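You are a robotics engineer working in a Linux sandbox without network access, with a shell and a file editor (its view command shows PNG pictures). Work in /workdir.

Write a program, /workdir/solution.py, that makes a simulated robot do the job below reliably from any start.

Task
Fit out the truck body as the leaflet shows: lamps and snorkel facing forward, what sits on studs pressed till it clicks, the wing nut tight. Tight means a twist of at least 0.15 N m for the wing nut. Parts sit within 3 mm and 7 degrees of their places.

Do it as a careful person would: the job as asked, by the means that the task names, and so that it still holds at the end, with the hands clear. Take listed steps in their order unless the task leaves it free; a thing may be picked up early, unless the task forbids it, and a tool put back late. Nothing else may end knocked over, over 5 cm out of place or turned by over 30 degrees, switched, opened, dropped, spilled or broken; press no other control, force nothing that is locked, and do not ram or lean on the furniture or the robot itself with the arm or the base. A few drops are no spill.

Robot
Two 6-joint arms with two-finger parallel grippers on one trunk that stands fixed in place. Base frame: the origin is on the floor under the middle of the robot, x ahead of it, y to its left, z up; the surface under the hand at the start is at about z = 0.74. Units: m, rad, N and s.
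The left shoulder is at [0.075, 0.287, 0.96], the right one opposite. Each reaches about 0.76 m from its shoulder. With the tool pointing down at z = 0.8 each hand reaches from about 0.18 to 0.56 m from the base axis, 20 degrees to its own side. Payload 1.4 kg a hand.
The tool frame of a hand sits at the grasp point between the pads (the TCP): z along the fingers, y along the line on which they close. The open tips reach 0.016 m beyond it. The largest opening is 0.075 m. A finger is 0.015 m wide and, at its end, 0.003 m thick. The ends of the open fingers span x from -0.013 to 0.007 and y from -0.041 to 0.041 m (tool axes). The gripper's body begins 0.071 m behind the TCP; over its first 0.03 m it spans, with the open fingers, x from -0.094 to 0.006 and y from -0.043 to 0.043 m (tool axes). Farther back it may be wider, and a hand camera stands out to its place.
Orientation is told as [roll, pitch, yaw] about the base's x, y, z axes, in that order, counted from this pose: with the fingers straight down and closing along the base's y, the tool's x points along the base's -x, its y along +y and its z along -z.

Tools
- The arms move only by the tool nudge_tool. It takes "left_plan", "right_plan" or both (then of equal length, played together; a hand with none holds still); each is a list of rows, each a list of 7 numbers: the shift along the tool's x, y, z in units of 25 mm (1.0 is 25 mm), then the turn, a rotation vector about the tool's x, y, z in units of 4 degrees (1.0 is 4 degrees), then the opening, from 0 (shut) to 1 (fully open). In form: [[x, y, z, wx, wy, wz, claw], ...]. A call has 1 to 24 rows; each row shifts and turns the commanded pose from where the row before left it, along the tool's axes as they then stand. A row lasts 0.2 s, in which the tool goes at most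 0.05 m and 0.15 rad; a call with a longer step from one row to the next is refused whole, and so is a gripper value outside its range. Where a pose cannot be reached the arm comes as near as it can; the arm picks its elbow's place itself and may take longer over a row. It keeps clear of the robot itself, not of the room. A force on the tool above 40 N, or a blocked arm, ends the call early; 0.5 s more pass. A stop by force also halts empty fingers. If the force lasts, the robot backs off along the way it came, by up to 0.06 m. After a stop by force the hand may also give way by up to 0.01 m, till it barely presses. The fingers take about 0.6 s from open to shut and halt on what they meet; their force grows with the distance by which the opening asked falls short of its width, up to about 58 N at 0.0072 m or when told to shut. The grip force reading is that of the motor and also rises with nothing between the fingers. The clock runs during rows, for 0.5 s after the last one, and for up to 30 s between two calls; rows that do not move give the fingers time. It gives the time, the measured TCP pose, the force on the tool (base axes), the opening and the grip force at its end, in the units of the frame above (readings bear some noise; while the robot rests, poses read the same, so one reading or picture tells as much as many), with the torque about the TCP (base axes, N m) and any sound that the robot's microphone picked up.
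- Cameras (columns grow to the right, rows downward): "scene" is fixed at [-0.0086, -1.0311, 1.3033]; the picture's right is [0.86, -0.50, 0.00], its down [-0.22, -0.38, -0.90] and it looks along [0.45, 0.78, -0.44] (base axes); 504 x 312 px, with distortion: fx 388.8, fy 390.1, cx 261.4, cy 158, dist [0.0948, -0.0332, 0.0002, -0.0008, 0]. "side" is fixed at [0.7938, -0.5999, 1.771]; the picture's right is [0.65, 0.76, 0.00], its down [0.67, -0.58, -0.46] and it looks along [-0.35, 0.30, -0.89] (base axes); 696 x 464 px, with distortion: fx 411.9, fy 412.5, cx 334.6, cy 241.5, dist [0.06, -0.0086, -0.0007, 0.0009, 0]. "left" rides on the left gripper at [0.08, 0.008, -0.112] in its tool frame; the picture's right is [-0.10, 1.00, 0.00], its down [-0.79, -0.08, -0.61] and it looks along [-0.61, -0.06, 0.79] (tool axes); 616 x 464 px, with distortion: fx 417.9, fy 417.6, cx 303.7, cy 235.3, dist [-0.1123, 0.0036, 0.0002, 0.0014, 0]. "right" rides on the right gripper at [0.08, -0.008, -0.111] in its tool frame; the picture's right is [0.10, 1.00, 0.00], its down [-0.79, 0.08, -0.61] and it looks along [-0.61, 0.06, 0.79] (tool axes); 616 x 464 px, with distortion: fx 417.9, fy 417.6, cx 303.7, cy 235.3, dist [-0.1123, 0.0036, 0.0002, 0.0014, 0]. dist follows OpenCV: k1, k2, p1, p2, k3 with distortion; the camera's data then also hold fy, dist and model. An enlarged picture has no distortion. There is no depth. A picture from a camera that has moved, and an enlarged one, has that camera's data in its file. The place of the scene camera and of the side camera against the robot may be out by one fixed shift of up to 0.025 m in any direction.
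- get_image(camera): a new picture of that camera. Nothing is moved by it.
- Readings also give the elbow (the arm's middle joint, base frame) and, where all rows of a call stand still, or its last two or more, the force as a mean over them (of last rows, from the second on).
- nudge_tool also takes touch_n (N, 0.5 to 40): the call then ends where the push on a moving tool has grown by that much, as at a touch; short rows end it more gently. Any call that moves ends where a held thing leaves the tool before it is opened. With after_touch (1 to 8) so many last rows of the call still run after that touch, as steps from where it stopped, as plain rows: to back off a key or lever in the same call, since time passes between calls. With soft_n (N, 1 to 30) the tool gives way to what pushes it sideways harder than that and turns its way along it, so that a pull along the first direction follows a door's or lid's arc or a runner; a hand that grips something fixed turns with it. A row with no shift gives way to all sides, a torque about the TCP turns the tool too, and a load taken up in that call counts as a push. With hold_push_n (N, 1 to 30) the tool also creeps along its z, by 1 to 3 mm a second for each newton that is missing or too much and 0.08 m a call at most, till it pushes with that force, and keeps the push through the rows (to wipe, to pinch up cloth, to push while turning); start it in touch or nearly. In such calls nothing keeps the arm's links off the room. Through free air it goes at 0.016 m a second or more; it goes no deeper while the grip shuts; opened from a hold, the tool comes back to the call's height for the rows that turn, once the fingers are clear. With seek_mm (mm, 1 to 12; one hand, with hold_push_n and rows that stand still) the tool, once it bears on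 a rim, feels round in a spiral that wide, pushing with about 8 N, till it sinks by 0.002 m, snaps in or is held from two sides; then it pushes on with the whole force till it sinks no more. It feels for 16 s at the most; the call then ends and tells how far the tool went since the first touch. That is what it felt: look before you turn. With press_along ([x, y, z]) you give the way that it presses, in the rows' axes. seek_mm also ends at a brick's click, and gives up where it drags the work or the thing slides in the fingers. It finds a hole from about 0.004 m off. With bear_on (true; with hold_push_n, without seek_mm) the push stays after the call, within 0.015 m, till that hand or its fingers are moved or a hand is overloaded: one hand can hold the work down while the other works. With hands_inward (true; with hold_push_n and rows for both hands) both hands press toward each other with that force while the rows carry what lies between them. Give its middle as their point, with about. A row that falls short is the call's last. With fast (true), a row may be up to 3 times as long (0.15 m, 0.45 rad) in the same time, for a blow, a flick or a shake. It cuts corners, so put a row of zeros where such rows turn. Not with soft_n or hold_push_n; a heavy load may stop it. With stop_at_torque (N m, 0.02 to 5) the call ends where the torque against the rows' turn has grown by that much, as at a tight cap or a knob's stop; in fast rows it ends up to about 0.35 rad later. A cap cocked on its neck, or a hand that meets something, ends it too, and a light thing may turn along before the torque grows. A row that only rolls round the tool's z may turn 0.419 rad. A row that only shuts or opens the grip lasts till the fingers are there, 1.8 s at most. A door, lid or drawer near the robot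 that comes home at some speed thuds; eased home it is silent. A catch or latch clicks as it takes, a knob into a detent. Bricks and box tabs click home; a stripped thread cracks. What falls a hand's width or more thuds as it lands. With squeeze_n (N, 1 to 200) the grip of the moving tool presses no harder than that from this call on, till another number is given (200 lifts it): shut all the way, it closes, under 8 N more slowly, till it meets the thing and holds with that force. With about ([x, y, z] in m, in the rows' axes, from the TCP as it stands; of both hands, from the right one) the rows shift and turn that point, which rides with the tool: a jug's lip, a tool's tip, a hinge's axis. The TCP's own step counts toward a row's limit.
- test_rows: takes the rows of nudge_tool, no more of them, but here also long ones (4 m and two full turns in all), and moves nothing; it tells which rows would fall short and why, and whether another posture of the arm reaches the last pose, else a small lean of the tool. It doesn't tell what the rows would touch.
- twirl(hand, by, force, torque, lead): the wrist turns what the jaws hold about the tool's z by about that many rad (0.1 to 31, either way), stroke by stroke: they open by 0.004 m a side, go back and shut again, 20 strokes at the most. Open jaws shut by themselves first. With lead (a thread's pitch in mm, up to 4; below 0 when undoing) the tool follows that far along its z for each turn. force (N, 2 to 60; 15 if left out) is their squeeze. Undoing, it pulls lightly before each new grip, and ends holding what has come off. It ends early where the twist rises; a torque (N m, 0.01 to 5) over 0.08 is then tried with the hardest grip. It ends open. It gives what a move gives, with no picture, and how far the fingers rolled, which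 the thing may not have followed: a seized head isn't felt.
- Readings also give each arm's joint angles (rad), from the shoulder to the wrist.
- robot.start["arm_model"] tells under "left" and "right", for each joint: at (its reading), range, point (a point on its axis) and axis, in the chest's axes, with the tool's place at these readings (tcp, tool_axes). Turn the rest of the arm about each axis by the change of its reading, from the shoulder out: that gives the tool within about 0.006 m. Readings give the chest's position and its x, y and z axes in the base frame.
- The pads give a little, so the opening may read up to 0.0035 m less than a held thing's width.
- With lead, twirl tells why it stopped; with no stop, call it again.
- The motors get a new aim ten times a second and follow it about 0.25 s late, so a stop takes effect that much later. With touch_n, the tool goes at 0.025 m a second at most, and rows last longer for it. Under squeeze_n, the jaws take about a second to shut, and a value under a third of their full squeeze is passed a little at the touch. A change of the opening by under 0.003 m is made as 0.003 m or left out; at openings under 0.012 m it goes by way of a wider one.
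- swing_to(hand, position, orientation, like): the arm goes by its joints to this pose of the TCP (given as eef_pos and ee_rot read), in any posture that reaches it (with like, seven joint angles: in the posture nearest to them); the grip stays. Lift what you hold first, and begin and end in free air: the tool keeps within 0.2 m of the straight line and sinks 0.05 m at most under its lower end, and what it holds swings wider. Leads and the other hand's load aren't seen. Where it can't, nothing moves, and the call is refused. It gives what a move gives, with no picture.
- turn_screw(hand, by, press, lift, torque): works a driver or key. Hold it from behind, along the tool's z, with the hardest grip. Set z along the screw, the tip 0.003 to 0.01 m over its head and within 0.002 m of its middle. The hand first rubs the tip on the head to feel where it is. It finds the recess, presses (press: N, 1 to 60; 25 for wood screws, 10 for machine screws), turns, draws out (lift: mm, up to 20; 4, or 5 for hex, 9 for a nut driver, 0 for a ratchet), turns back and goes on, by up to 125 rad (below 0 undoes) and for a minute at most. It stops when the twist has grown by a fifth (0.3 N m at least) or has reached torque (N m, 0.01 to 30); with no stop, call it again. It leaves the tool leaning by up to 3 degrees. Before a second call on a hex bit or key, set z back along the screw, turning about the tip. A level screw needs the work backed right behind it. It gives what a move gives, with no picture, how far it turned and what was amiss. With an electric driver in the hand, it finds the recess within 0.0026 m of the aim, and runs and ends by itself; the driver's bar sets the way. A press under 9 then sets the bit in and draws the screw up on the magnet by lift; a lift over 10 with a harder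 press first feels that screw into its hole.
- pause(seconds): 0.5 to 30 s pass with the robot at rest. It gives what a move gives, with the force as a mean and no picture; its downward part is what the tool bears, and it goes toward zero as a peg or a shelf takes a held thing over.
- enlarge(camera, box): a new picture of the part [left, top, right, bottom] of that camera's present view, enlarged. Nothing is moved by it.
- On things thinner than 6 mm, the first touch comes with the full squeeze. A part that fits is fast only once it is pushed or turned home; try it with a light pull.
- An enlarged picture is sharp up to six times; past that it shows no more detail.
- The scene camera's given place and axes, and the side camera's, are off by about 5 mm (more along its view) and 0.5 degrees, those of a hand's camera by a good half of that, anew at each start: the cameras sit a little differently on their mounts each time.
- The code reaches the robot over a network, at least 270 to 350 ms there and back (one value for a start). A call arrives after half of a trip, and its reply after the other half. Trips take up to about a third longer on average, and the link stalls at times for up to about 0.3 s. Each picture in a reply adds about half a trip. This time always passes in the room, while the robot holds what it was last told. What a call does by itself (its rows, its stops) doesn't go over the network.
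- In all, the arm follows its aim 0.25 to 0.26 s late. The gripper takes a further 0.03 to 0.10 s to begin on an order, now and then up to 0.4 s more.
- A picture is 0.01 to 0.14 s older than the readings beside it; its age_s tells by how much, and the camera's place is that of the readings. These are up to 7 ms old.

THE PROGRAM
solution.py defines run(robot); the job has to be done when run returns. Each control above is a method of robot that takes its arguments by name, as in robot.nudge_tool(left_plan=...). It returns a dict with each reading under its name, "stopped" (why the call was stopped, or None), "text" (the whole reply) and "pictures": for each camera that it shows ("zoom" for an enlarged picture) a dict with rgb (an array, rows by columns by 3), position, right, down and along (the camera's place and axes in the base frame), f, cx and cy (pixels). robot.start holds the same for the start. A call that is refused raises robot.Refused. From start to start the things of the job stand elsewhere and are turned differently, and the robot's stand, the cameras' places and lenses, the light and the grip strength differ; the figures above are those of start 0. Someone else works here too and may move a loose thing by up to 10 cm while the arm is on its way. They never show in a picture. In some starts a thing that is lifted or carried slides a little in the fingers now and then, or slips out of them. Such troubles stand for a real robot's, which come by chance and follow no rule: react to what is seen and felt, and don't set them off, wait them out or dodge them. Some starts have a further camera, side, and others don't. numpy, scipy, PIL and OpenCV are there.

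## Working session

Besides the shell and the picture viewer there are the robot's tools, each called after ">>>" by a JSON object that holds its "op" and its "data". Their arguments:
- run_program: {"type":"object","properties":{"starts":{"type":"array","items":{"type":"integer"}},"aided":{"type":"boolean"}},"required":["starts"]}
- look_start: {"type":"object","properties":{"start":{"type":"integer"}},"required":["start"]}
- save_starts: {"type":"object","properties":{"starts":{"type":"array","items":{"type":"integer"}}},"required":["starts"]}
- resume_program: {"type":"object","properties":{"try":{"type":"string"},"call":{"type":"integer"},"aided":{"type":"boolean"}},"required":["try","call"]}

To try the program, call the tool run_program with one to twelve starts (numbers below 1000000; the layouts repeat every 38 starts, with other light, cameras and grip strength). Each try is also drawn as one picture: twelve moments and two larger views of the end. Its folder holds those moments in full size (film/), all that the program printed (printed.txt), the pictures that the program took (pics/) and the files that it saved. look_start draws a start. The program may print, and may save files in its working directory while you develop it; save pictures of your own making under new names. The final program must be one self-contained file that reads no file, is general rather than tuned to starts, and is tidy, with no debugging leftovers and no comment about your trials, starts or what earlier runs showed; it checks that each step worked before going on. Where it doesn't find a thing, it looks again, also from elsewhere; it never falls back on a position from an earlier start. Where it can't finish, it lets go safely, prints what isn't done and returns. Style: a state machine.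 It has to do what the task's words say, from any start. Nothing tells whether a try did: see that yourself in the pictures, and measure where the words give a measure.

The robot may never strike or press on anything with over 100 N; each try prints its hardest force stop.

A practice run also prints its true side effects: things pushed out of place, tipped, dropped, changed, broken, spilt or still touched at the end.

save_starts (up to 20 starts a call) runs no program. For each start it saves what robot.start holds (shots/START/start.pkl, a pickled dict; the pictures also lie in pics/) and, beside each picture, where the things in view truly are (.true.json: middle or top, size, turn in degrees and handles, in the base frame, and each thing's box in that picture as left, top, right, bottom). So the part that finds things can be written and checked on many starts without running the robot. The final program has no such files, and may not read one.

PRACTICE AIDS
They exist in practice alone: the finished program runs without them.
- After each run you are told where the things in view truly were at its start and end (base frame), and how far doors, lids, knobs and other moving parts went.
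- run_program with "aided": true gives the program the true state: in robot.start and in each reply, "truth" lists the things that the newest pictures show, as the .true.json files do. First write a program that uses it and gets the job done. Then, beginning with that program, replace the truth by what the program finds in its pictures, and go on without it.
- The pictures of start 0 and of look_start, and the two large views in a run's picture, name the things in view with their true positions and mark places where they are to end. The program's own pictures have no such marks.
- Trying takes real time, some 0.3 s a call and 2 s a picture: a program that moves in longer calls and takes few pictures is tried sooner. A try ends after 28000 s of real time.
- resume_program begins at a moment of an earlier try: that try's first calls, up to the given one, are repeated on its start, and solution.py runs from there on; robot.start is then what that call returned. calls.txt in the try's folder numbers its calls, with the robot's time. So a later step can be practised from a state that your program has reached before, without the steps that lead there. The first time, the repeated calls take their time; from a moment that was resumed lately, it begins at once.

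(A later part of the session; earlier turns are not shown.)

```bash
cd /workdir && for r in runs/04[3-6]_*; do grep -E "^ *[0-9.]+ (FIT|POKE)|  press|snap" $r/log.txt | sed "s/ q \[/ [/; s/^/$(basename $r | sed s/_start/./) /" | cut -c1-120; done | head -120
```

```text
043.19  254.3 FIT rack right lean 7.02 [0.81 0.46 1.47 1.08 1.48 -0.76]
043.19  284.1 POKE rack right lean 0.55
043.19  298.8   !! nudge_tool None ['heard: snap']
043.19  298.8   press 24.00 F [-2.10 -2.40 23.50] clicks 1
043.19  339.5 FIT lamp right lean 54.77 [0.22 0.27 1.91 0.36 0.74 -1.21]
043.19  364.8   !! nudge_tool None ['heard: snap']
043.19  364.8   press 14.49 F [-4.71 -1.07 16.52] clicks 1
043.19  464.9 FIT lamp right lean 45.79 [0.11 0.41 1.87 0.68 0.77 1.75]
043.19  500.3   !! nudge_tool None ['heard: snap']
043.19  500.3   press 17.55 F [-3.39 -0.71 16.61] clicks 1
043.2  294.2 FIT rack right lean 7.45 [0.78 0.50 1.42 1.19 1.47 -0.82]
043.2  325.2 POKE rack right lean 10.01
043.2  340.0   !! nudge_tool None ['heard: snap']
043.2  340.0   press 22.37 F [-2.60 -1.40 21.90] clicks 1
043.2  375.2 FIT lamp right lean 48.20 [0.10 0.53 1.74 0.60 0.78 1.67]
043.2  398.8   !! nudge_tool None ['heard: snap']
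043.2  398.8   press 15.44 F [-4.41 -1.81 17.80] clicks 1
043.2  446.5 FIT lamp right lean 67.99 [0.14 0.45 1.75 0.72 0.40 -1.31]
043.2  477.6   !! nudge_tool None ['heard: snap']
043.2  477.6   press 17.96 F [-2.72 0.44 20.09] clicks 1
043.2  575.0 FIT lamp right lean 46.82 [0.12 0.38 1.93 0.77 0.77 1.72]
043.2  598.0   !! nudge_tool None ['heard: snap']
043.2  598.0   press 19.23 F [-0.91 0.88 18.40] clicks 1
043.2  631.0 FIT board left lean 30.44 [-0.59 0.80 0.96 1.08 2.04 0.88]
043.36  603.8 FIT rack right lean 9.34 [0.33 0.88 0.85 1.42 1.42 1.95]
045.13  500.1 FIT rack right lean 5.06 [0.25 0.74 1.01 1.29 1.50 1.73]
045.13  534.8 POKE rack right lean 0.52
045.13  552.1   !! nudge_tool None ['head pan, tilt: [-0.29, 1.094]', 'heard: snap']
045.13  552.1   press 24.00 F [-2.90 -0.90 22.40] clicks 1
045.21 1097.2 FIT rack right lean 7.38 [0.55 0.45 1.48 1.13 1.46 -0.96]
045.21 1121.5 POKE rack right lean 0.18
045.21 1137.6   press 24.00 F [-1.80 -1.50 23.80] clicks 0
045.21 1139.2   press 26.31 F [-0.38 0.03 26.43] clicks 0
045.21 1144.4 POKE rack right lean 9.98
045.21 1159.5   press 24.00 F [-3.10 -2.30 24.60] clicks 0
045.21 1161.1   press 25.51 F [-1.45 -0.65 25.49] clicks 0
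045.21 1166.1 POKE rack right lean 9.91
045.21 1183.8   press 24.00 F [-0.10 -0.30 26.30] clicks 0
045.21 1185.5   press 28.56 F [-1.67 -0.62 27.85] clicks 0
045.21 1216.8 FIT rack right lean 7.45 [0.54 0.44 1.49 1.12 1.45 -0.96]
045.21 1238.6 POKE rack right lean 0.17
045.21 1261.8   !! nudge_tool None ['heard: snap']
045.21 1261.8   press 24.00 F [-3.50 -1.90 23.80] clicks 1
045.21 1294.5 FIT lamp left lean 22.02 [-0.87 0.61 1.23 0.83 1.62 0.79]
045.21 1333.5   !! nudge_tool None ['heard: snap']
045.21 1333.5   press 16.61 F [-2.19 2 17.73] clicks 1
045.21 1365.2 FIT lamp left lean 54.10 [-0.56 0.59 1.39 0.51 2.42 0.83]
045.21 1393.8   press 13.20 F [-1.83 1.22 14.16] clicks 0
045.21 1407.8   press 13.29 F [-1.92 0.83 13.95] clicks 0
045.21 1426.7   press 13.41 F [-0.10 1.45 14.91] clicks 0
045.21 1434.8 POKE lamp right lean 10.37
045.21 1469.6   !! nudge_tool None ['heard: snap']
045.21 1469.6   press 20.77 F [-2 -2 21] clicks 1
045.21 1582.2 FIT lamp left lean 54.35 [-0.52 0.74 1.16 0.61 2.43 0.89]
045.21 1633.5   press 11.77 F [-3.27 1.14 12.94] clicks 0
045.21 1754.4   press 11.76 F [-4.63 2.09 12.10] clicks 0
045.21 1789.4   press 11.72 F [0.37 1.88 13.53] clicks 0
045.21 1797.5 POKE lamp right lean 19.15
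045.21 1829.4   !! nudge_tool None ['heard: snap']
045.21 1829.4   press 18.57 F [-4.39 -2.24 19.42] clicks 1
045.21 2023.5 FIT lamp left lean 60.43 [-0.46 0.89 0.94 0.66 2.55 0.89]
045.21 2057.6   press 11.29 F [1.18 0.45 12.65] clicks 0
045.21 2088.8   press 11.11 F [-2.88 1.67 10.93] clicks 0
045.21 2127.5   press 10.74 F [-1.99 1.51 11.05] clicks 0
045.21 2135.5 POKE lamp right lean 19.21
045.21 2169.5   press 14.66 F [-4.41 -1.66 15.22] clicks 0
045.21 2174.6 POKE lamp right lean 19.32
045.21 2197.6   !! nudge_tool None ['heard: snap']
045.21 2197.6   press 17.22 F [1.55 0.62 19.75] clicks 1
045.21 2228.6 FIT board right lean 0.95 [0.53 0.59 1.29 1.25 1.58 -0.99]
045.21 2257.6   !! nudge_tool None ['heard: snap']
045.21 2257.6   press 24.00 F [-1.40 -0.90 23.10] clicks 1
045.21 2296.0 FIT board right lean 6.23 [0.21 0.76 1.02 1.32 1.46 1.84]
045.21 2334.9   !! nudge_tool None ['heard: snap']
045.21 2334.9   press 20.79 F [-6.50 -0.20 20.10] clicks 1
045.21 2437.6 FIT case left lean 51.23 [-0.99 0.83 0.99 0.59 0.93 -0.70]
045.21 2470.6   press 9.82 F [-1.62 2.91 11.72] clicks 0
045.21 2500.3   press 10.26 F [-3.81 5.85 11.34] clicks 0
045.21 2521.2   press 10.72 F [-0.82 1.85 11.92] clicks 0
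045.21 2529.2 POKE case right lean 12.14
045.21 2563.1   press 24.00 F [-3.90 -2.20 23.90] clicks 0
045.21 2564.7   press 28.42 F [-2.75 -0.79 26.82] clicks 0
045.21 2569.7 POKE case right lean 6.45
045.21 2589.4   press 24.00 F [-2.80 -1.40 23.20] clicks 0
045.21 2591.0   press 26.78 F [-1.79 0.09 25.72] clicks 0
045.21 2596.0 POKE case right lean 10.32
045.21 2620.0   press 21.64 F [-2.70 -1.80 21] clicks 0
046.0  318.7 FIT snorkel right lean 14.86 [0.05 0.51 1.74 0.84 1.35 1.89]
046.0  337.1   !! nudge_tool None ['heard: snap']
046.0  337.1   press 22.19 F [-3.30 1.20 22.50] clicks 1
046.0  426.8 FIT winch right lean 0.90 [-0.19 0.85 1.32 1.01 1.60 1.62]
046.0  459.7   !! nudge_tool None ['heard: snap']
046.0  459.7   press 24.00 F [-2.60 1.40 24.50] clicks 1
046.0  502.9 FIT bull bar right lean 52.22 [-0.49 0.96 1.59 0.93 0.74 1.18]
046.0  533.4   press 18.45 F [1.08 -1.21 19.41] clicks 0
046.0  553.8   press 18.75 F [0.81 -1.33 20.16] clicks 0
046.0  594.7   press 18.86 F [0.05 -0.18 20.65] clicks 0
046.0  750.7 FIT bull bar right lean 52.85 [-0.50 0.98 1.56 0.96 0.73 1.15]
046.0  781.8   press 18.18 F [0.76 0.08 20.27] clicks 0
046.0  822.1   press 18.11 F [0.50 1.30 19.12] clicks 0
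046.0  859.7   press 18.87 F [1.67 -0.91 20.43] clicks 0
046.0  884.4   press 19.06 F [0.91 0.42 21.10] clicks 0
046.0  906.5   press 19.19 F [0.40 0.53 21.36] clicks 0
046.0  923.5   press 18.91 F [2.07 -0.91 18.71] clicks 0
046.0  932.6 POKE bull bar right lean 2.34
046.0  954.2   !! nudge_tool None ['heard: snap']
046.0  954.2   press 24.00 F [-2.40 0 24.50] clicks 1
046.0 1028.1 FIT water can left lean 22.38 [-0.45 1.00 0.88 0.88 1.50 -0.23]
046.0 1323.8 FIT fuel can left lean 7.81 [-0.27 0.55 1.70 0.86 1.72 -1.78]
046.0 1389.8 FIT cooler left lean 22.02 [-0.59 0.68 1.47 0.78 1.93 1.01]
046.0 1415.5   !! nudge_tool None ['heard: snap']
046.0 1415.5   press 23.21 F [-4.20 4.20 24.60] clicks 1
046.0 1452.9 FIT extinguisher left lean 21.44 [-0.57 0.53 1.72 0.55 1.42 -0.48]
046.0 1510.9 FIT tyre left lean 15.73 [-0.44 0.86 1.14 0.96 1.37 -0.85]
046.13  667.7 FIT snorkel right lean 0.81 [0.40 0.27 1.99 0.83 1.60 -1.25]
046.13 1268.2 FIT snorkel right lean 0.35 [0.39 0.18 1.95 0.95 1.59 -1.24]
046.13 1678.5   press 24.00 F [-1.40 0.70 29.30] clicks 0
046.13 1680.2   press 32.40 F [-2.80 -0.40 36.30] clicks 0
046.7  351.7 FIT snorkel right lean 14.77 [0.61 0.76 1.33 1.03 1.79 -1.72]
046.7  383.4   !! nudge_tool None ['heard: snap']
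```

```bash
cd /workdir && cat src/c_vision.py; sed -n 95,192p src/a_geometry.py
```

```text
# ---------------------------------------------------------------- seeing

# paint: its colour when the table is mid grey, and how widely its lightness and its hue vary
PAINTS = {
    'table': ((140, 140, 140), 0.30, 0.030), 'tan': ((195, 165, 104), 0.40, 0.045), 'black': ((24, 24, 24), 0.42, 0.050),
    'glass': ((34, 40, 42), 0.50, 0.060), 'slate': ((58, 58, 60), 0.40, 0.035), 'bumper': ((76, 76, 78), 0.35, 0.035),
    'grey': ((85, 85, 85), 0.40, 0.035), 'steel': ((160, 160, 158), 0.60, 0.080), 'iron': ((60, 60, 60), 0.70, 0.060),
    'grille': ((45, 45, 45), 0.80, 0.060), 'white': ((205, 203, 195), 0.25, 0.035), 'hub': ((90, 90, 88), 0.90, 0.040),
    'yellow': ((220, 195, 70), 0.25, 0.100), 'orange': ((205, 100, 40), 0.40, 0.090), 'hole': ((60, 35, 18), 0.60, 0.200),
    'green': ((78, 92, 48), 0.45, 0.060), 'red': ((160, 36, 26), 0.50, 0.130), 'blue': ((24, 55, 135), 0.50, 0.110),
    'teal': ((36, 100, 92), 0.50, 0.110), 'brass': ((150, 112, 34), 0.55, 0.100), 'wood': ((135, 105, 62), 0.45, 0.060),
    'finger': ((42, 42, 41), 0.50, 0.040), 'shade': ((8, 8, 8), 0.35, 0.050),
}
PAINT_INDEX = {name: k for k, name in enumerate(PAINTS)}


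def tone(rgb):
    """Log lightness and two hue coordinates."""
    total = rgb[..., 0] + rgb[..., 1] + rgb[..., 2] + 45
    return np.stack([np.log(total), (rgb[..., 0] - rgb[..., 1]) / total, (rgb[..., 1] - rgb[..., 2]) / total], -1)


PAINT_TONES = tone(np.array([paint[0] for paint in PAINTS.values()], np.float32))
PAINT_SPREADS = np.array([(light, hue, hue) for _, light, hue in PAINTS.values()], np.float32)


def likeness(tones, paint):
    """How well tones go with a paint, 0 to 1."""
    miss = (tones - PAINT_TONES[paint]) / PAINT_SPREADS[paint]
    return (1 + (miss[..., 0] ** 2 + miss[..., 1] ** 2 + miss[..., 2] ** 2) / 6) ** -3


def camera_pose(picture):
    u, _, v = np.linalg.svd(np.c_[picture['right'], picture['down'], picture['along']])
    return pose(u @ v, picture['position'])


class View:
    """A picture without distortion or colour cast."""

    def __init__(self, picture, gain=None):
        self.focus = np.array([picture['f'], picture.get('fy', picture['f'])], float)
        self.centre = np.array([picture['cx'], picture['cy']], float) - 0.5
        rgb = np.asarray(picture['rgb'], np.float32)
        self.size = np.array(rgb.shape[1::-1])
        self.picture = picture  # dev
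        if 'dist' in picture:
            matrix = np.array([[self.focus[0], 0, self.centre[0]], [0, self.focus[1], self.centre[1]], [0, 0, 1]])
            maps = cv2.initUndistortRectifyMap(matrix, np.array(picture['dist'], float), None, matrix, tuple(self.size), cv2.CV_32FC1)
            rgb = cv2.remap(rgb, *maps, cv2.INTER_CUBIC, borderMode=cv2.BORDER_REPLICATE).clip(0, 255)
        self.gain, self.rgb, self.taken = self.balance(rgb) if gain is None else gain, rgb, (0, None)
        self.brighten(self.gain)

    def brighten(self, factor):
        self.rgb = self.rgb * np.float32(factor)
        self.soft = cv2.GaussianBlur(self.rgb, (0, 0), 0.7)
        self.tones, self.likes = tone(self.soft), {}

    @staticmethod
    def balance(rgb):
        pixels = rgb[::4, ::4].reshape(-1, 3)
        tones = tone(pixels)
        grey = (np.abs(tones[:, 1:]).max(1) < 0.05) & (pixels[:, 1] > 85) & (pixels[:, 1] < 215)
        return 140 / np.median(pixels[grey], axis=0) if grey.mean() > 0.03 else np.ones(3)

    def pixels(self, points):
        return points[..., :2] / np.maximum(points[..., 2:], 1e-3) * self.focus + self.centre

    def rays(self, pixels):
        flat = (pixels - self.centre) / self.focus
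        return unit(np.concatenate([flat, np.ones_like(flat[..., :1])], -1))

    def holds(self, pixels, border=3):
        return ((pixels >= border) & (pixels <= self.size - 1 - border)).all(-1)

    def like(self, paint):
        if paint not in self.likes:
            self.likes[paint] = likeness(self.tones, paint)
        return self.likes[paint]

    def sharpness(self):
        """How sharply a light, colourless part of the picture changes in each of six directions, 0 to 1."""
        light = cv2.GaussianBlur(np.log(self.rgb + 15), (0, 0), 1.0)
        light -= cv2.GaussianBlur(light, (0, 0), 4)
        dx, dy = cv2.Sobel(light, cv2.CV_32F, 1, 0) / 8, cv2.Sobel(light, cv2.CV_32F, 0, 1) / 8
        xx, xy, yy = (dx * dx).mean(-1), (dx * dy).mean(-1), (dy * dy).mean(-1)
        pale = (self.tones[..., 0] > PAINT_TONES[0, 0] - 0.75) & (np.abs(self.tones[..., 1:]).max(-1) < 0.06)
        strength = cv2.erode(pale.astype(np.float32), np.ones((5, 5))) * (xx + yy) / (xx + yy + 0.025 ** 2)
        return [strength * (0.5 + ((xx - yy) / 2 * np.cos(a) + xy * np.sin(a)) / (xx + yy + 1e-9)).astype(np.float32) ** 2
                for a in np.arange(6) * np.pi / 3]

    def sharp(self, way, width):
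        key = way, round(np.log(width) * 3)
        if key not in self.likes:
            self.likes[key] = cv2.GaussianBlur(self.sharpness[way], (0, 0), 0.7 * width) * (1 + 0.12 * width)
        return self.likes[key]

    def colours(self, pixels):
        grid = pixels.reshape(len(pixels), -1, 2).astype(np.float32)
        return cv2.remap(self.soft, grid, None, cv2.INTER_LINEAR, borderMode=cv2.BORDER_REPLICATE).reshape(*pixels.shape[:-1], 3)


def cast(scene, rays):
    """First hits of camera rays in a list of (shape, pose in the camera): distance, which shape, piece, paint, normal."""
    count = len(rays)
    depth, which, piece = np.full(count, np.inf), np.full(count, -1), np.full(count, -1)
    paint, normal = np.zeros(count, int), np.zeros((count, 3))
    for k, (shape, place) in enumerate(scene):
        middle = carry(place, shape.middle)
        along = rays @ middle
        near = np.flatnonzero((middle @ middle - along ** 2 < shape.radius ** 2) & (along > -shape.radius))
        if len(near):
            far, part, face = shape.cast(-place[:3, 3] @ place[:3, :3], rays[near] @ place[:3, :3])
            hit = far < depth[near]
            near = near[hit]
            depth[near], which[near], piece[near], normal[near] = far[hit], k, part[hit], face[hit] @ place[:3, :3].T
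            paint[near] = np.array([PAINT_INDEX[name] for name in shape.paints])[part[hit]]
    return depth, which, piece, paint, normal


def pixel_slopes(view, place, points, normals):
    seen = carry(place, points)
    scaled = normals * view.focus / seen[:, 2:]
    push = np.c_[scaled, -(scaled * seen[:, :2]).sum(1) / seen[:, 2]] @ place[:3, :3]
    return np.c_[push, np.cross(points, push)]


class Outline:
    """Points along the edges of one shape of a scene that the camera should see, with the paints to both sides."""

    def __init__(self, view, scene, index, most=400):
        shape, place = scene[index]
        eye = -place[:3, 3] @ place[:3, :3]
        ends = shape.corners[shape.ends]
        facing = (shape.sides * (eye - ends[:, :1])).sum(2) > 0
        edges = np.flatnonzero((facing[:, 0] != facing[:, 1]) | (facing.all(1) & shape.crease))
        seen = carry(place, ends[edges])
        lengths = norm(seen[:, 1] - seen[:, 0], axis=1) * view.focus[0] / np.maximum(seen[..., 2].mean(1), 0.05)
        total = np.r_[0, np.cumsum(lengths)]
        spots = np.arange(1, total[-1], max(2.0, total[-1] / 20000))
        row = np.searchsorted(total, spots) - 1
        share = (spots - total[row]) / lengths[row]
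        points = seen[row, 0] + share[:, None] * (seen[row, 1] - seen[row, 0])
        keep = np.flatnonzero((points[:, 2] > 0.02) & view.holds(view.pixels(points), 5))
        self.spacing = 2.0 * max(1, len(keep) // (most * (2 + len(shape.hulls) // 20)))
        keep = keep[::int(self.spacing / 2)]
        row, share, points = row[keep], share[keep], points[keep]
        edge, pixels = edges[row], view.pixels(points)
        along = view.pixels(points + 1e-4 * unit(seen[row, 1] - seen[row, 0])) - pixels
        normals = unit(np.c_[along[:, 1], -along[:, 0]])
        outward = view.pixels(points + 1e-4 * shape.sides[edge].sum(1) @ place[:3, :3].T) - pixels
        normals *= np.where((normals * outward).sum(1) < 0, -1, 1)[:, None]
        rays = view.rays(np.vstack([pixels - 0.3 * normals, pixels + 1.5 * normals]))
        depth, which, piece, paint, face = (np.reshape(value, (2, len(keep)) + value.shape[1:]) for value in cast(scene, rays))
        distance = norm(points, axis=1)
        own = (which[0] == index) & (piece[0] == shape.piece[edge]) & (depth[0] > distance - 0.012)
        flush = (paint[0] == paint[1]) & ((face[0] * face[1]).sum(1) > 0.9) & (np.abs(depth[1] - distance) < 0.003)
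        hidden = (depth[1] < distance - 0.004) & ((which[1] != index) | (paint[1] != paint[0]) & (depth[1] < distance - 0.012))
        keep = np.flatnonzero(own & ~flush & ~hidden)
        self.edge, self.share, self.pixels, self.normals = edge[keep], share[keep], pixels[keep], normals[keep]
        self.points = carry(inv(place), points[keep])
        self.inner, self.outer = paint[0, keep], paint[1, keep]
        self.piece, self.open = shape.piece[self.edge], which[1, keep] < 0
        spread = np.hypot(PAINT_SPREADS[self.inner], PAINT_SPREADS[self.outer])
        self.contrast = np.clip(norm((PAINT_TONES[self.inner] - PAINT_TONES[self.outer]) / spread, axis=1) / 1.5, 0.25, 1)

    def __len__(self):
        return len(self.edge)

    def slopes(self, view, place):
        """Pixels along the normals, and their change with a small step of the shape in its own axes."""
        moved = ((view.pixels(carry(place, self.points)) - self.pixels) * self.normals).sum(1)
        return moved, pixel_slopes(view, place, self.points, self.normals)

    def evidence(self, near, inside, outside, which=slice(None)):
        """How much the colours right at a spot and a little to both sides speak for each point's edge."""
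        inner, outer = self.inner[which, None], self.outer[which, None]
        jump = norm(near[1] - near[0], axis=-1) / (12 + 0.035 * (near[0] + near[1]).sum(-1))
        inside, outside = tone(inside), tone(outside)
        right = (likeness(inside, inner) + 0.02) * (likeness(outside, outer) + 0.12)
        wrong = (likeness(outside, inner) + 0.02) * (likeness(inside, outer) + 0.12)
        return jump ** 2 / (jump ** 2 + 0.12) * np.sqrt(right) * np.minimum(1, 2 * right / (right + wrong)), jump

    def candidates(self, view, reach, count=3):
        """The likeliest edges along each normal: their offsets in pixels and their weights."""
        steps = np.arange(-reach - 3, reach + 4)
        spots = self.pixels[:, None] + steps[:, None] * self.normals[:, None]
        along = np.c_[-self.normals[:, 1], self.normals[:, 0]][:, None]
        colours = (view.colours(spots) + view.colours(spots + along) + view.colours(spots - along)) / 3
        width = len(steps)
        score, _ = self.evidence((colours[:, 2:-4], colours[:, 4:-2]), colours[:, 1:-5], colours[:, 5:-1])
        rise = norm(colours[:, 2:] - colours[:, :-2], axis=-1)
        before, at, after = (rise[:, k:width - 6 + k] for k in (1, 2, 3))
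        score = score * (at >= before) * (at > after) * view.holds(spots[:, 3:-3])
        best = np.argsort(-score, axis=1)[:, :count]
        exact = steps[3:-3] + 0.5 * (after - before) / np.maximum(2 * at - before - after, 1e-3)
        return np.take_along_axis(exact.clip(-reach - 1, reach + 1), best, 1), np.take_along_axis(score, best, 1)

    def contrasts(self, view, places, width, most=120):
        """For many poses at once: how far the paints lie on their proper sides of the outline, -1 to 1."""
        picked = np.flatnonzero(self.inner != self.outer)
        picked = picked[::max(1, len(picked) // most)]
        points = np.einsum('nij,mj->mni', places[:, :3, :3], self.points[picked]) + places[:, :3, 3]
        pixels = view.pixels(points).astype(np.float32)
        total = np.zeros(len(places))
        alike = (self.inner[picked] == PAINT_INDEX['steel']) & (self.contrast[picked] < 0.4)
        ways = np.round(np.arctan2(self.normals[picked, 1], self.normals[picked, 0]) * 6 / np.pi).astype(int) % 6
        for way in set(ways[alike]):
            rows = np.flatnonzero(alike & (ways == way))
            total += self.contrast[picked[rows]] @ cv2.remap(view.sharp(way, width), pixels[rows], None, cv2.INTER_NEAREST)
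        for inner, outer in set(zip(self.inner[picked[~alike]], self.outer[picked[~alike]])):
            rows = np.flatnonzero((self.inner[picked] == inner) & (self.outer[picked] == outer))
            for side in SIDES:
                spots = pixels[rows] - (side * width * self.normals[picked[rows], None]).astype(np.float32)
                own, other = (cv2.remap(view.like(paint), spots, None, cv2.INTER_NEAREST, borderMode=cv2.BORDER_REPLICATE)
                              for paint in (inner, outer))
                total += side * self.contrast[picked[rows]] @ (own / (own + other + 0.05))
        return total / max(self.contrast[picked].sum(), 1)


def poses_of(steps):
    matrices = np.tile(np.eye(4), (len(steps), 1, 1))
    matrices[:, :3, :3], matrices[:, :3, 3] = Rotation.from_rotvec(steps[:, 3:]).as_matrix(), steps[:, :3]
    return matrices


def root(covariance):
    values, vectors = np.linalg.eigh(covariance)
    return vectors * np.sqrt(values.clip(0))


def search(view, scene, index, spread, effort=1.0):
    """The pose within a given spread (a covariance in the shape's axes) at which its paints show best, and its score."""
    shape, place = scene[index]
    outline = Outline(view, scene, index, 150)
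    if len(outline) < 8:
        return place, 0.0
    slopes = outline.slopes(view, place)[1]
    pull, stiffness, basis = slopes.T @ slopes / len(outline), inv(spread), root(spread)
    ranges = np.sqrt(np.linalg.eigvalsh(basis.T @ pull @ basis).clip(0))
    width = np.clip(min(ranges.max(), 0.15 * shape.radius * view.focus[0] / max(carry(place, shape.middle)[2], 0.1)), 2.0, 8.0 / effort)
    random = np.random.default_rng(0)
    steps = 1.3 * random.normal(size=(int(np.clip(6 * np.maximum(1, 3 * ranges / width).prod(), 100, 8000 * effort)), 6)) @ basis.T
    steps[0] = 0
    while True:
        scores = outline.contrasts(view, place @ poses_of(steps), width)
        order = np.argsort(0.003 * (steps @ stiffness * steps).sum(1) - scores)[:12]
        if width < 1.8 / effort:
            return place @ pose_of(steps[order[0]]), scores[order[0]]
        jitter = random.normal(size=(12, 20, 6)) @ root(inv(stiffness + 4 * pull / width ** 2)).T
        jitter[:, 0] = 0
        steps, width = (steps[order, None] + jitter).reshape(-1, 6), width * 0.8


class Match:
    """The pose of one shape of a scene that fits the edges in a view, starting from a guess."""

    def __init__(self, view, scene, index, spread, guess=None, reaches=(7, 4, 3)):
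        shape, expected = scene[index]
        self.place = expected if guess is None else guess
        self.quality, self.length, self.surprise = 0.0, 0.0, 0.0
        stiffness, scene = inv(spread), list(scene)
        scale = view.focus[0] / max(carry(self.place, shape.middle)[2], 0.1)
        noise = np.hypot(0.4, 0.15 * MM * scale)
        for reach in reaches:
            scene[index] = (shape, self.place)
            self.outline = outline = Outline(view, scene, index)
            if len(outline) < 8:
                self.quality = self.length = 0.0
                return
            reach = int(reach * max(1, noise / 0.7))
            offsets, weights = outline.candidates(view, reach)
            shared = max(1.0, 4 * MM * scale / outline.spacing)
            for sigma in np.geomspace(max(reach / 2.5, 1.5 * noise), 1.5 * noise, 5):
                moved, slopes = outline.slopes(view, self.place)
                misses = offsets - moved[:, None]
                likes = weights * np.exp(-0.5 * (misses / sigma) ** 2)
                shares = likes / (likes.sum(1, keepdims=True) + 0.08)
                self.trust = shares.sum(1) * outline.contrast / (noise ** 2 * shared)
                self.misses = (shares * misses).sum(1) / (shares.sum(1) + 1e-9)
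                swell = self.trust @ slopes / (self.trust.sum() + 1 / (0.6 * noise) ** 2)  # all edges may seem to lie outward
                self.information = slopes.T * self.trust @ slopes - np.outer(swell, self.trust @ slopes)
                self.pull = slopes.T @ (self.trust * self.misses) - swell * (self.trust @ self.misses)
                back = step_of(inv(self.place) @ expected)
                step = np.linalg.solve(self.information + stiffness, self.pull + stiffness @ back)
                self.place = self.place @ pose_of(step)
                self.pull, self.misses = self.pull - self.information @ step, self.misses - slopes @ step
            self.quality = shares.sum(1) @ outline.contrast / outline.contrast.sum()
            self.length = outline.contrast.sum() * outline.spacing / scale
            self.surprise = back @ stiffness @ back


PITCH = 0.05


def ridges(view):
    """Points on the faint bright lines that are printed on the table, and the directions across them."""
    light = cv2.GaussianBlur(view.tones[..., 0], (0, 0), 1.0)
    dx, dy, dxx, dxy, dyy = (cv2.Sobel(light, cv2.CV_32F, a, b) / scale for a, b, scale in ((1, 0, 8), (0, 1, 8), (2, 0, 4), (1, 1, 4), (0, 2, 4)))
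    plain = (np.abs(view.tones[..., 1:]).max(-1) < 0.045) & (np.abs(light - PAINT_TONES[0, 0]) < 0.5) & (np.hypot(dx, dy) < 0.03)
    plain = cv2.erode(plain.astype(np.uint8), np.ones((7, 7), np.uint8), borderValue=0) > 0
    if plain.sum() < 2000:
        return np.zeros((0, 2)), np.zeros((0, 2))
    split = np.hypot((dxx - dyy) / 2, dxy)
    bend = split - (dxx + dyy) / 2
    rows, columns = np.nonzero(plain & (bend > 6 * np.median(np.abs(dxx[plain]))) & (split > 0.35 * bend))
    angle = 0.5 * np.arctan2(-2 * dxy[rows, columns], (dyy - dxx)[rows, columns])
    across = np.c_[np.cos(angle), np.sin(angle)]
    offsets = across * ((across[:, 0] * dx[rows, columns] + across[:, 1] * dy[rows, columns]) / bend[rows, columns])[:, None]
    keep = np.flatnonzero(np.abs(offsets).max(1) < 0.55)
    keep = keep[::max(1, len(keep) // 1200)]
    return (np.c_[columns, rows] + offsets)[keep], across[keep]


def on_plane(place, rays):
    """Where camera rays meet the ground plane of a pose (or of each of many), in the axes of that pose."""
    turned, eye = rays @ place[..., :3, :3], -place[..., None, :3, 3] @ place[..., :3, :3]
    return eye - turned * eye[..., 2:] / np.minimum(turned[..., 2:], -0.02)


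class GridMatch:
    """The pose of the table's printed grid in a view."""

    def __init__(self, view, expected, spread, hidden_by=()):
        self.place, self.quality, self.length = expected, 0.0, 0.0
        pixels, across = ridges(view)
        rays = view.rays(pixels)
        keep = (norm(carry(expected, on_plane(expected, rays)), axis=1) < 0.75) & (cast(hidden_by, rays)[1] < 0)
        pixels, across, rays = pixels[keep], across[keep], rays[keep]
        if len(pixels) < 60:
            return
        ways = unit(on_plane(expected, view.rays(pixels + across[:, ::-1] * (1, -1))) - on_plane(expected, rays))
        if spread[5, 5] > 0.1:
            self.place = expected = expected @ pose(rot_z(np.angle(((ways[:, 0] + 1j * ways[:, 1]) ** 4).sum()) / 4))
            ways = unit(on_plane(expected, view.rays(pixels + across[:, ::-1] * (1, -1))) - on_plane(expected, rays))
        axes = (np.abs(ways[:, 0]) > np.abs(ways[:, 1])).astype(int)
        straight = np.abs(ways).max(1) > 0.94
        pixels, rays, axes = pixels[straight], rays[straight], axes[straight]
        if len(pixels) < 60:
            return
        self.place = self.lock(rays, axes, spread)
        stiffness, rows = inv(spread), np.arange(len(rays))
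        for sigma in (4, 3, 2, 1.5, 1, 0.7, 0.7, 0.7):
            points = on_plane(self.place, rays)
            points[rows, axes] = np.round(points[rows, axes] / PITCH) * PITCH
            seen = carry(self.place, points)
            along = view.pixels(seen + 1e-4 * self.place[:3, :3].T[1 - axes]) - view.pixels(seen)
            normals = unit(along[:, ::-1] * (1, -1))
            misses = ((pixels - view.pixels(seen)) * normals).sum(1)
            slopes = pixel_slopes(view, self.place, points, normals)
            shares = np.exp(-0.5 * (misses / sigma) ** 2)
            trust = shares / (0.4 ** 2 * max(6, shares.sum() / 60))
            self.information, self.pull = slopes.T * trust @ slopes, slopes.T @ (trust * misses)
            back = step_of(inv(self.place) @ expected)
            step = np.linalg.solve(self.information + stiffness, self.pull + stiffness @ back)
            self.place, self.pull = self.place @ pose_of(step), self.pull - self.information @ step
        self.quality, self.length, self.surprise = shares.mean(), shares.sum(), back @ stiffness @ back

    def lock(self, rays, axes, spread):
        """Tries poses till the points fall in step with the lines; of the equal shifts it takes the likeliest."""
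        some = np.arange(0, len(rays), max(1, len(rays) // 200))
        eye = shift(inv(self.place)[:3, 3] * (1, 1, 0))
        local = adjoint(inv(eye)) @ spread @ adjoint(inv(eye)).T
        scales = np.minimum(np.sqrt(np.diag(local)), (0, 0, 0.02, 0.05, 0.05, 0.05))
        random, best = np.random.default_rng(0), np.zeros(6)
        for count, share in ((500, 1.2), (150, 0.5), (100, 0.2)):
            steps = best + np.vstack([np.zeros(6), share * scales * random.normal(size=(count, 6))])
            places = self.place @ eye @ poses_of(steps) @ inv(eye)
            waves = np.exp(2j * np.pi / PITCH * on_plane(places, rays[some])[:, np.arange(len(some)), axes[some]])
            sums = np.stack([waves[:, axes[some] == axis].sum(1) for axis in (0, 1)], 1)
            k = np.abs(sums).sum(1).argmax()
            best = steps[k]
        options = [places[k] @ shift((*(np.angle(sums[k]) / (2 * np.pi) + cells) * PITCH, 0)) for cells in itertools.product((-1, 0, 1), repeat=2)]
        steps = np.array([step_of(inv(self.place) @ option) for option in options])
        return options[(np.linalg.solve(spread, steps.T).T * steps).sum(1).argmin()]


# ---------------------------------------------------------------- convex solids (corner points in mm)

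def box(xs, ys, zs):
    return np.array(list(itertools.product(xs, ys, zs)), float)


def rounded(corners, radius):
    """A body with eight corners whose edges are rounded off."""
    outward = np.sign(corners - corners.mean(0))
    arcs = unit(box((0, 1), (0, 1), (0, 1))[1:])
    return (corners[:, None] + radius * outward[:, None] * (arcs - 1)).reshape(-1, 3)


def prism(outline, axis, ends):
    return np.array([np.insert(np.array(point, float), axis, end) for point in outline for end in ends])


def lathe(profile, axis=2, at=(0, 0, 0), sides=24):
    """A body of revolution from (radius, height) pairs."""
    angles = (np.arange(sides) + 0.5) * 2 * np.pi / sides
    grow = 2 / (1 + np.cos(np.pi / sides))
    rings = [prism(grow * radius * np.c_[np.cos(angles), np.sin(angles)], axis, (height,)) for radius, height in profile]
    return np.vstack(rings) + at


def disc(radius, ends, axis=2, at=(0, 0, 0), sides=24):
    return lathe([(radius, end) for end in ends], axis, at, sides)


def rod(start, end, radius):
    start, end = np.array(start, float), np.array(end, float)
    along = unit(end - start)
    across = unit(np.cross(along, (0.8, 0.59, 0.1)))
    return disc(radius, (0, norm(end - start)), sides=10) @ np.array([across, np.cross(along, across), along]) + start


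def hoop(half, top, foot, bend, radius, axis, at):
    """The rods of an upright hoop that spans the given axis."""
    side = [(half, foot)] + [(half - bend + bend * np.cos(a), top - bend + bend * np.sin(a))
                             for a in np.linspace(0, np.pi / 2, 4)]
    path = [np.eye(3)[axis] * u + Z * v + at for u, v in side + [(-u, v) for u, v in side[::-1]]]
    return [rod(a, b, radius) for a, b in zip(path, path[1:])]


class Hull:
    """A convex solid: its planes and its edges."""

    def __init__(self, corners):
        self.corners = corners * MM
        hull = ConvexHull(self.corners)
        self.planes = np.unique(hull.equations.round(7), axis=0)
        self.middle = (self.corners.min(0) + self.corners.max(0)) / 2
        self.radius = norm(self.corners - self.middle, axis=1).max()
        normals = hull.equations[:, :3]
        edges = [(*np.delete(hull.simplices[face], k), face, other)
                 for face, others in enumerate(hull.neighbors) for k, other in enumerate(others)
                 if other > face and normals[face] @ normals[other] < 0.9999]
        edges = np.array(edges)
        self.ends, self.sides = edges[:, :2], normals[edges[:, 2:]]


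class Shape:
    """A thing's look: convex pieces, each (corners, paint, edges). Edges is 'all', 'outline' or 'none'."""

    def __init__(self, pieces):
        self.hulls = [Hull(piece[0]) for piece in pieces]
        self.paints = [piece[1] for piece in pieces]
        self.middles = np.array([hull.middle for hull in self.hulls])
        self.radii = np.array([hull.radius for hull in self.hulls])
        self.corners = np.vstack([hull.corners for hull in self.hulls])
        self.middle = (self.corners.min(0) + self.corners.max(0)) / 2
        self.radius = norm(self.corners - self.middle, axis=1).max()
        first = np.cumsum([0] + [len(hull.corners) for hull in self.hulls])
        shown = [k for k, piece in enumerate(pieces) if piece[2] != 'none'] or [0]
        self.ends = np.vstack([self.hulls[k].ends + first[k] for k in shown])
        self.sides = np.vstack([self.hulls[k].sides for k in shown])
        self.piece = np.concatenate([np.full(len(self.hulls[k].ends), k) for k in shown])
        creased = np.array([piece[2] == 'all' for piece in pieces])[self.piece]
        self.crease = creased & ((self.sides[:, 0] * self.sides[:, 1]).sum(1) < 0.75)

    def cast(self, eye, rays):
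        """For unit rays from one point: distance, piece and face normal of the first hit."""
        depth, piece, normal = np.full(len(rays), np.inf), np.full(len(rays), -1), np.zeros((len(rays), 3))
        offsets = self.middles - eye
        along = offsets @ rays.T
        near = ((offsets ** 2).sum(1)[:, None] - along ** 2 < self.radii[:, None] ** 2) & (along > -self.radii[:, None])
        for k in np.flatnonzero(near.any(1)):
            which, planes = np.flatnonzero(near[k]), self.hulls[k].planes
            slope = rays[which] @ planes[:, :3].T + 1e-12
            reach = -(planes[:, :3] @ eye + planes[:, 3]) / slope
            entries = np.where(slope < 0, reach, -np.inf)
            face = entries.argmax(1)
            entry = entries[np.arange(len(which)), face]
            hit = (entry > 0) & (entry < np.where(slope > 0, reach, np.inf).min(1)) & (entry < depth[which])
            depth[which[hit]], piece[which[hit]], normal[which[hit]] = entry[hit], k, planes[face[hit], :3]
        return depth, piece, normal
```

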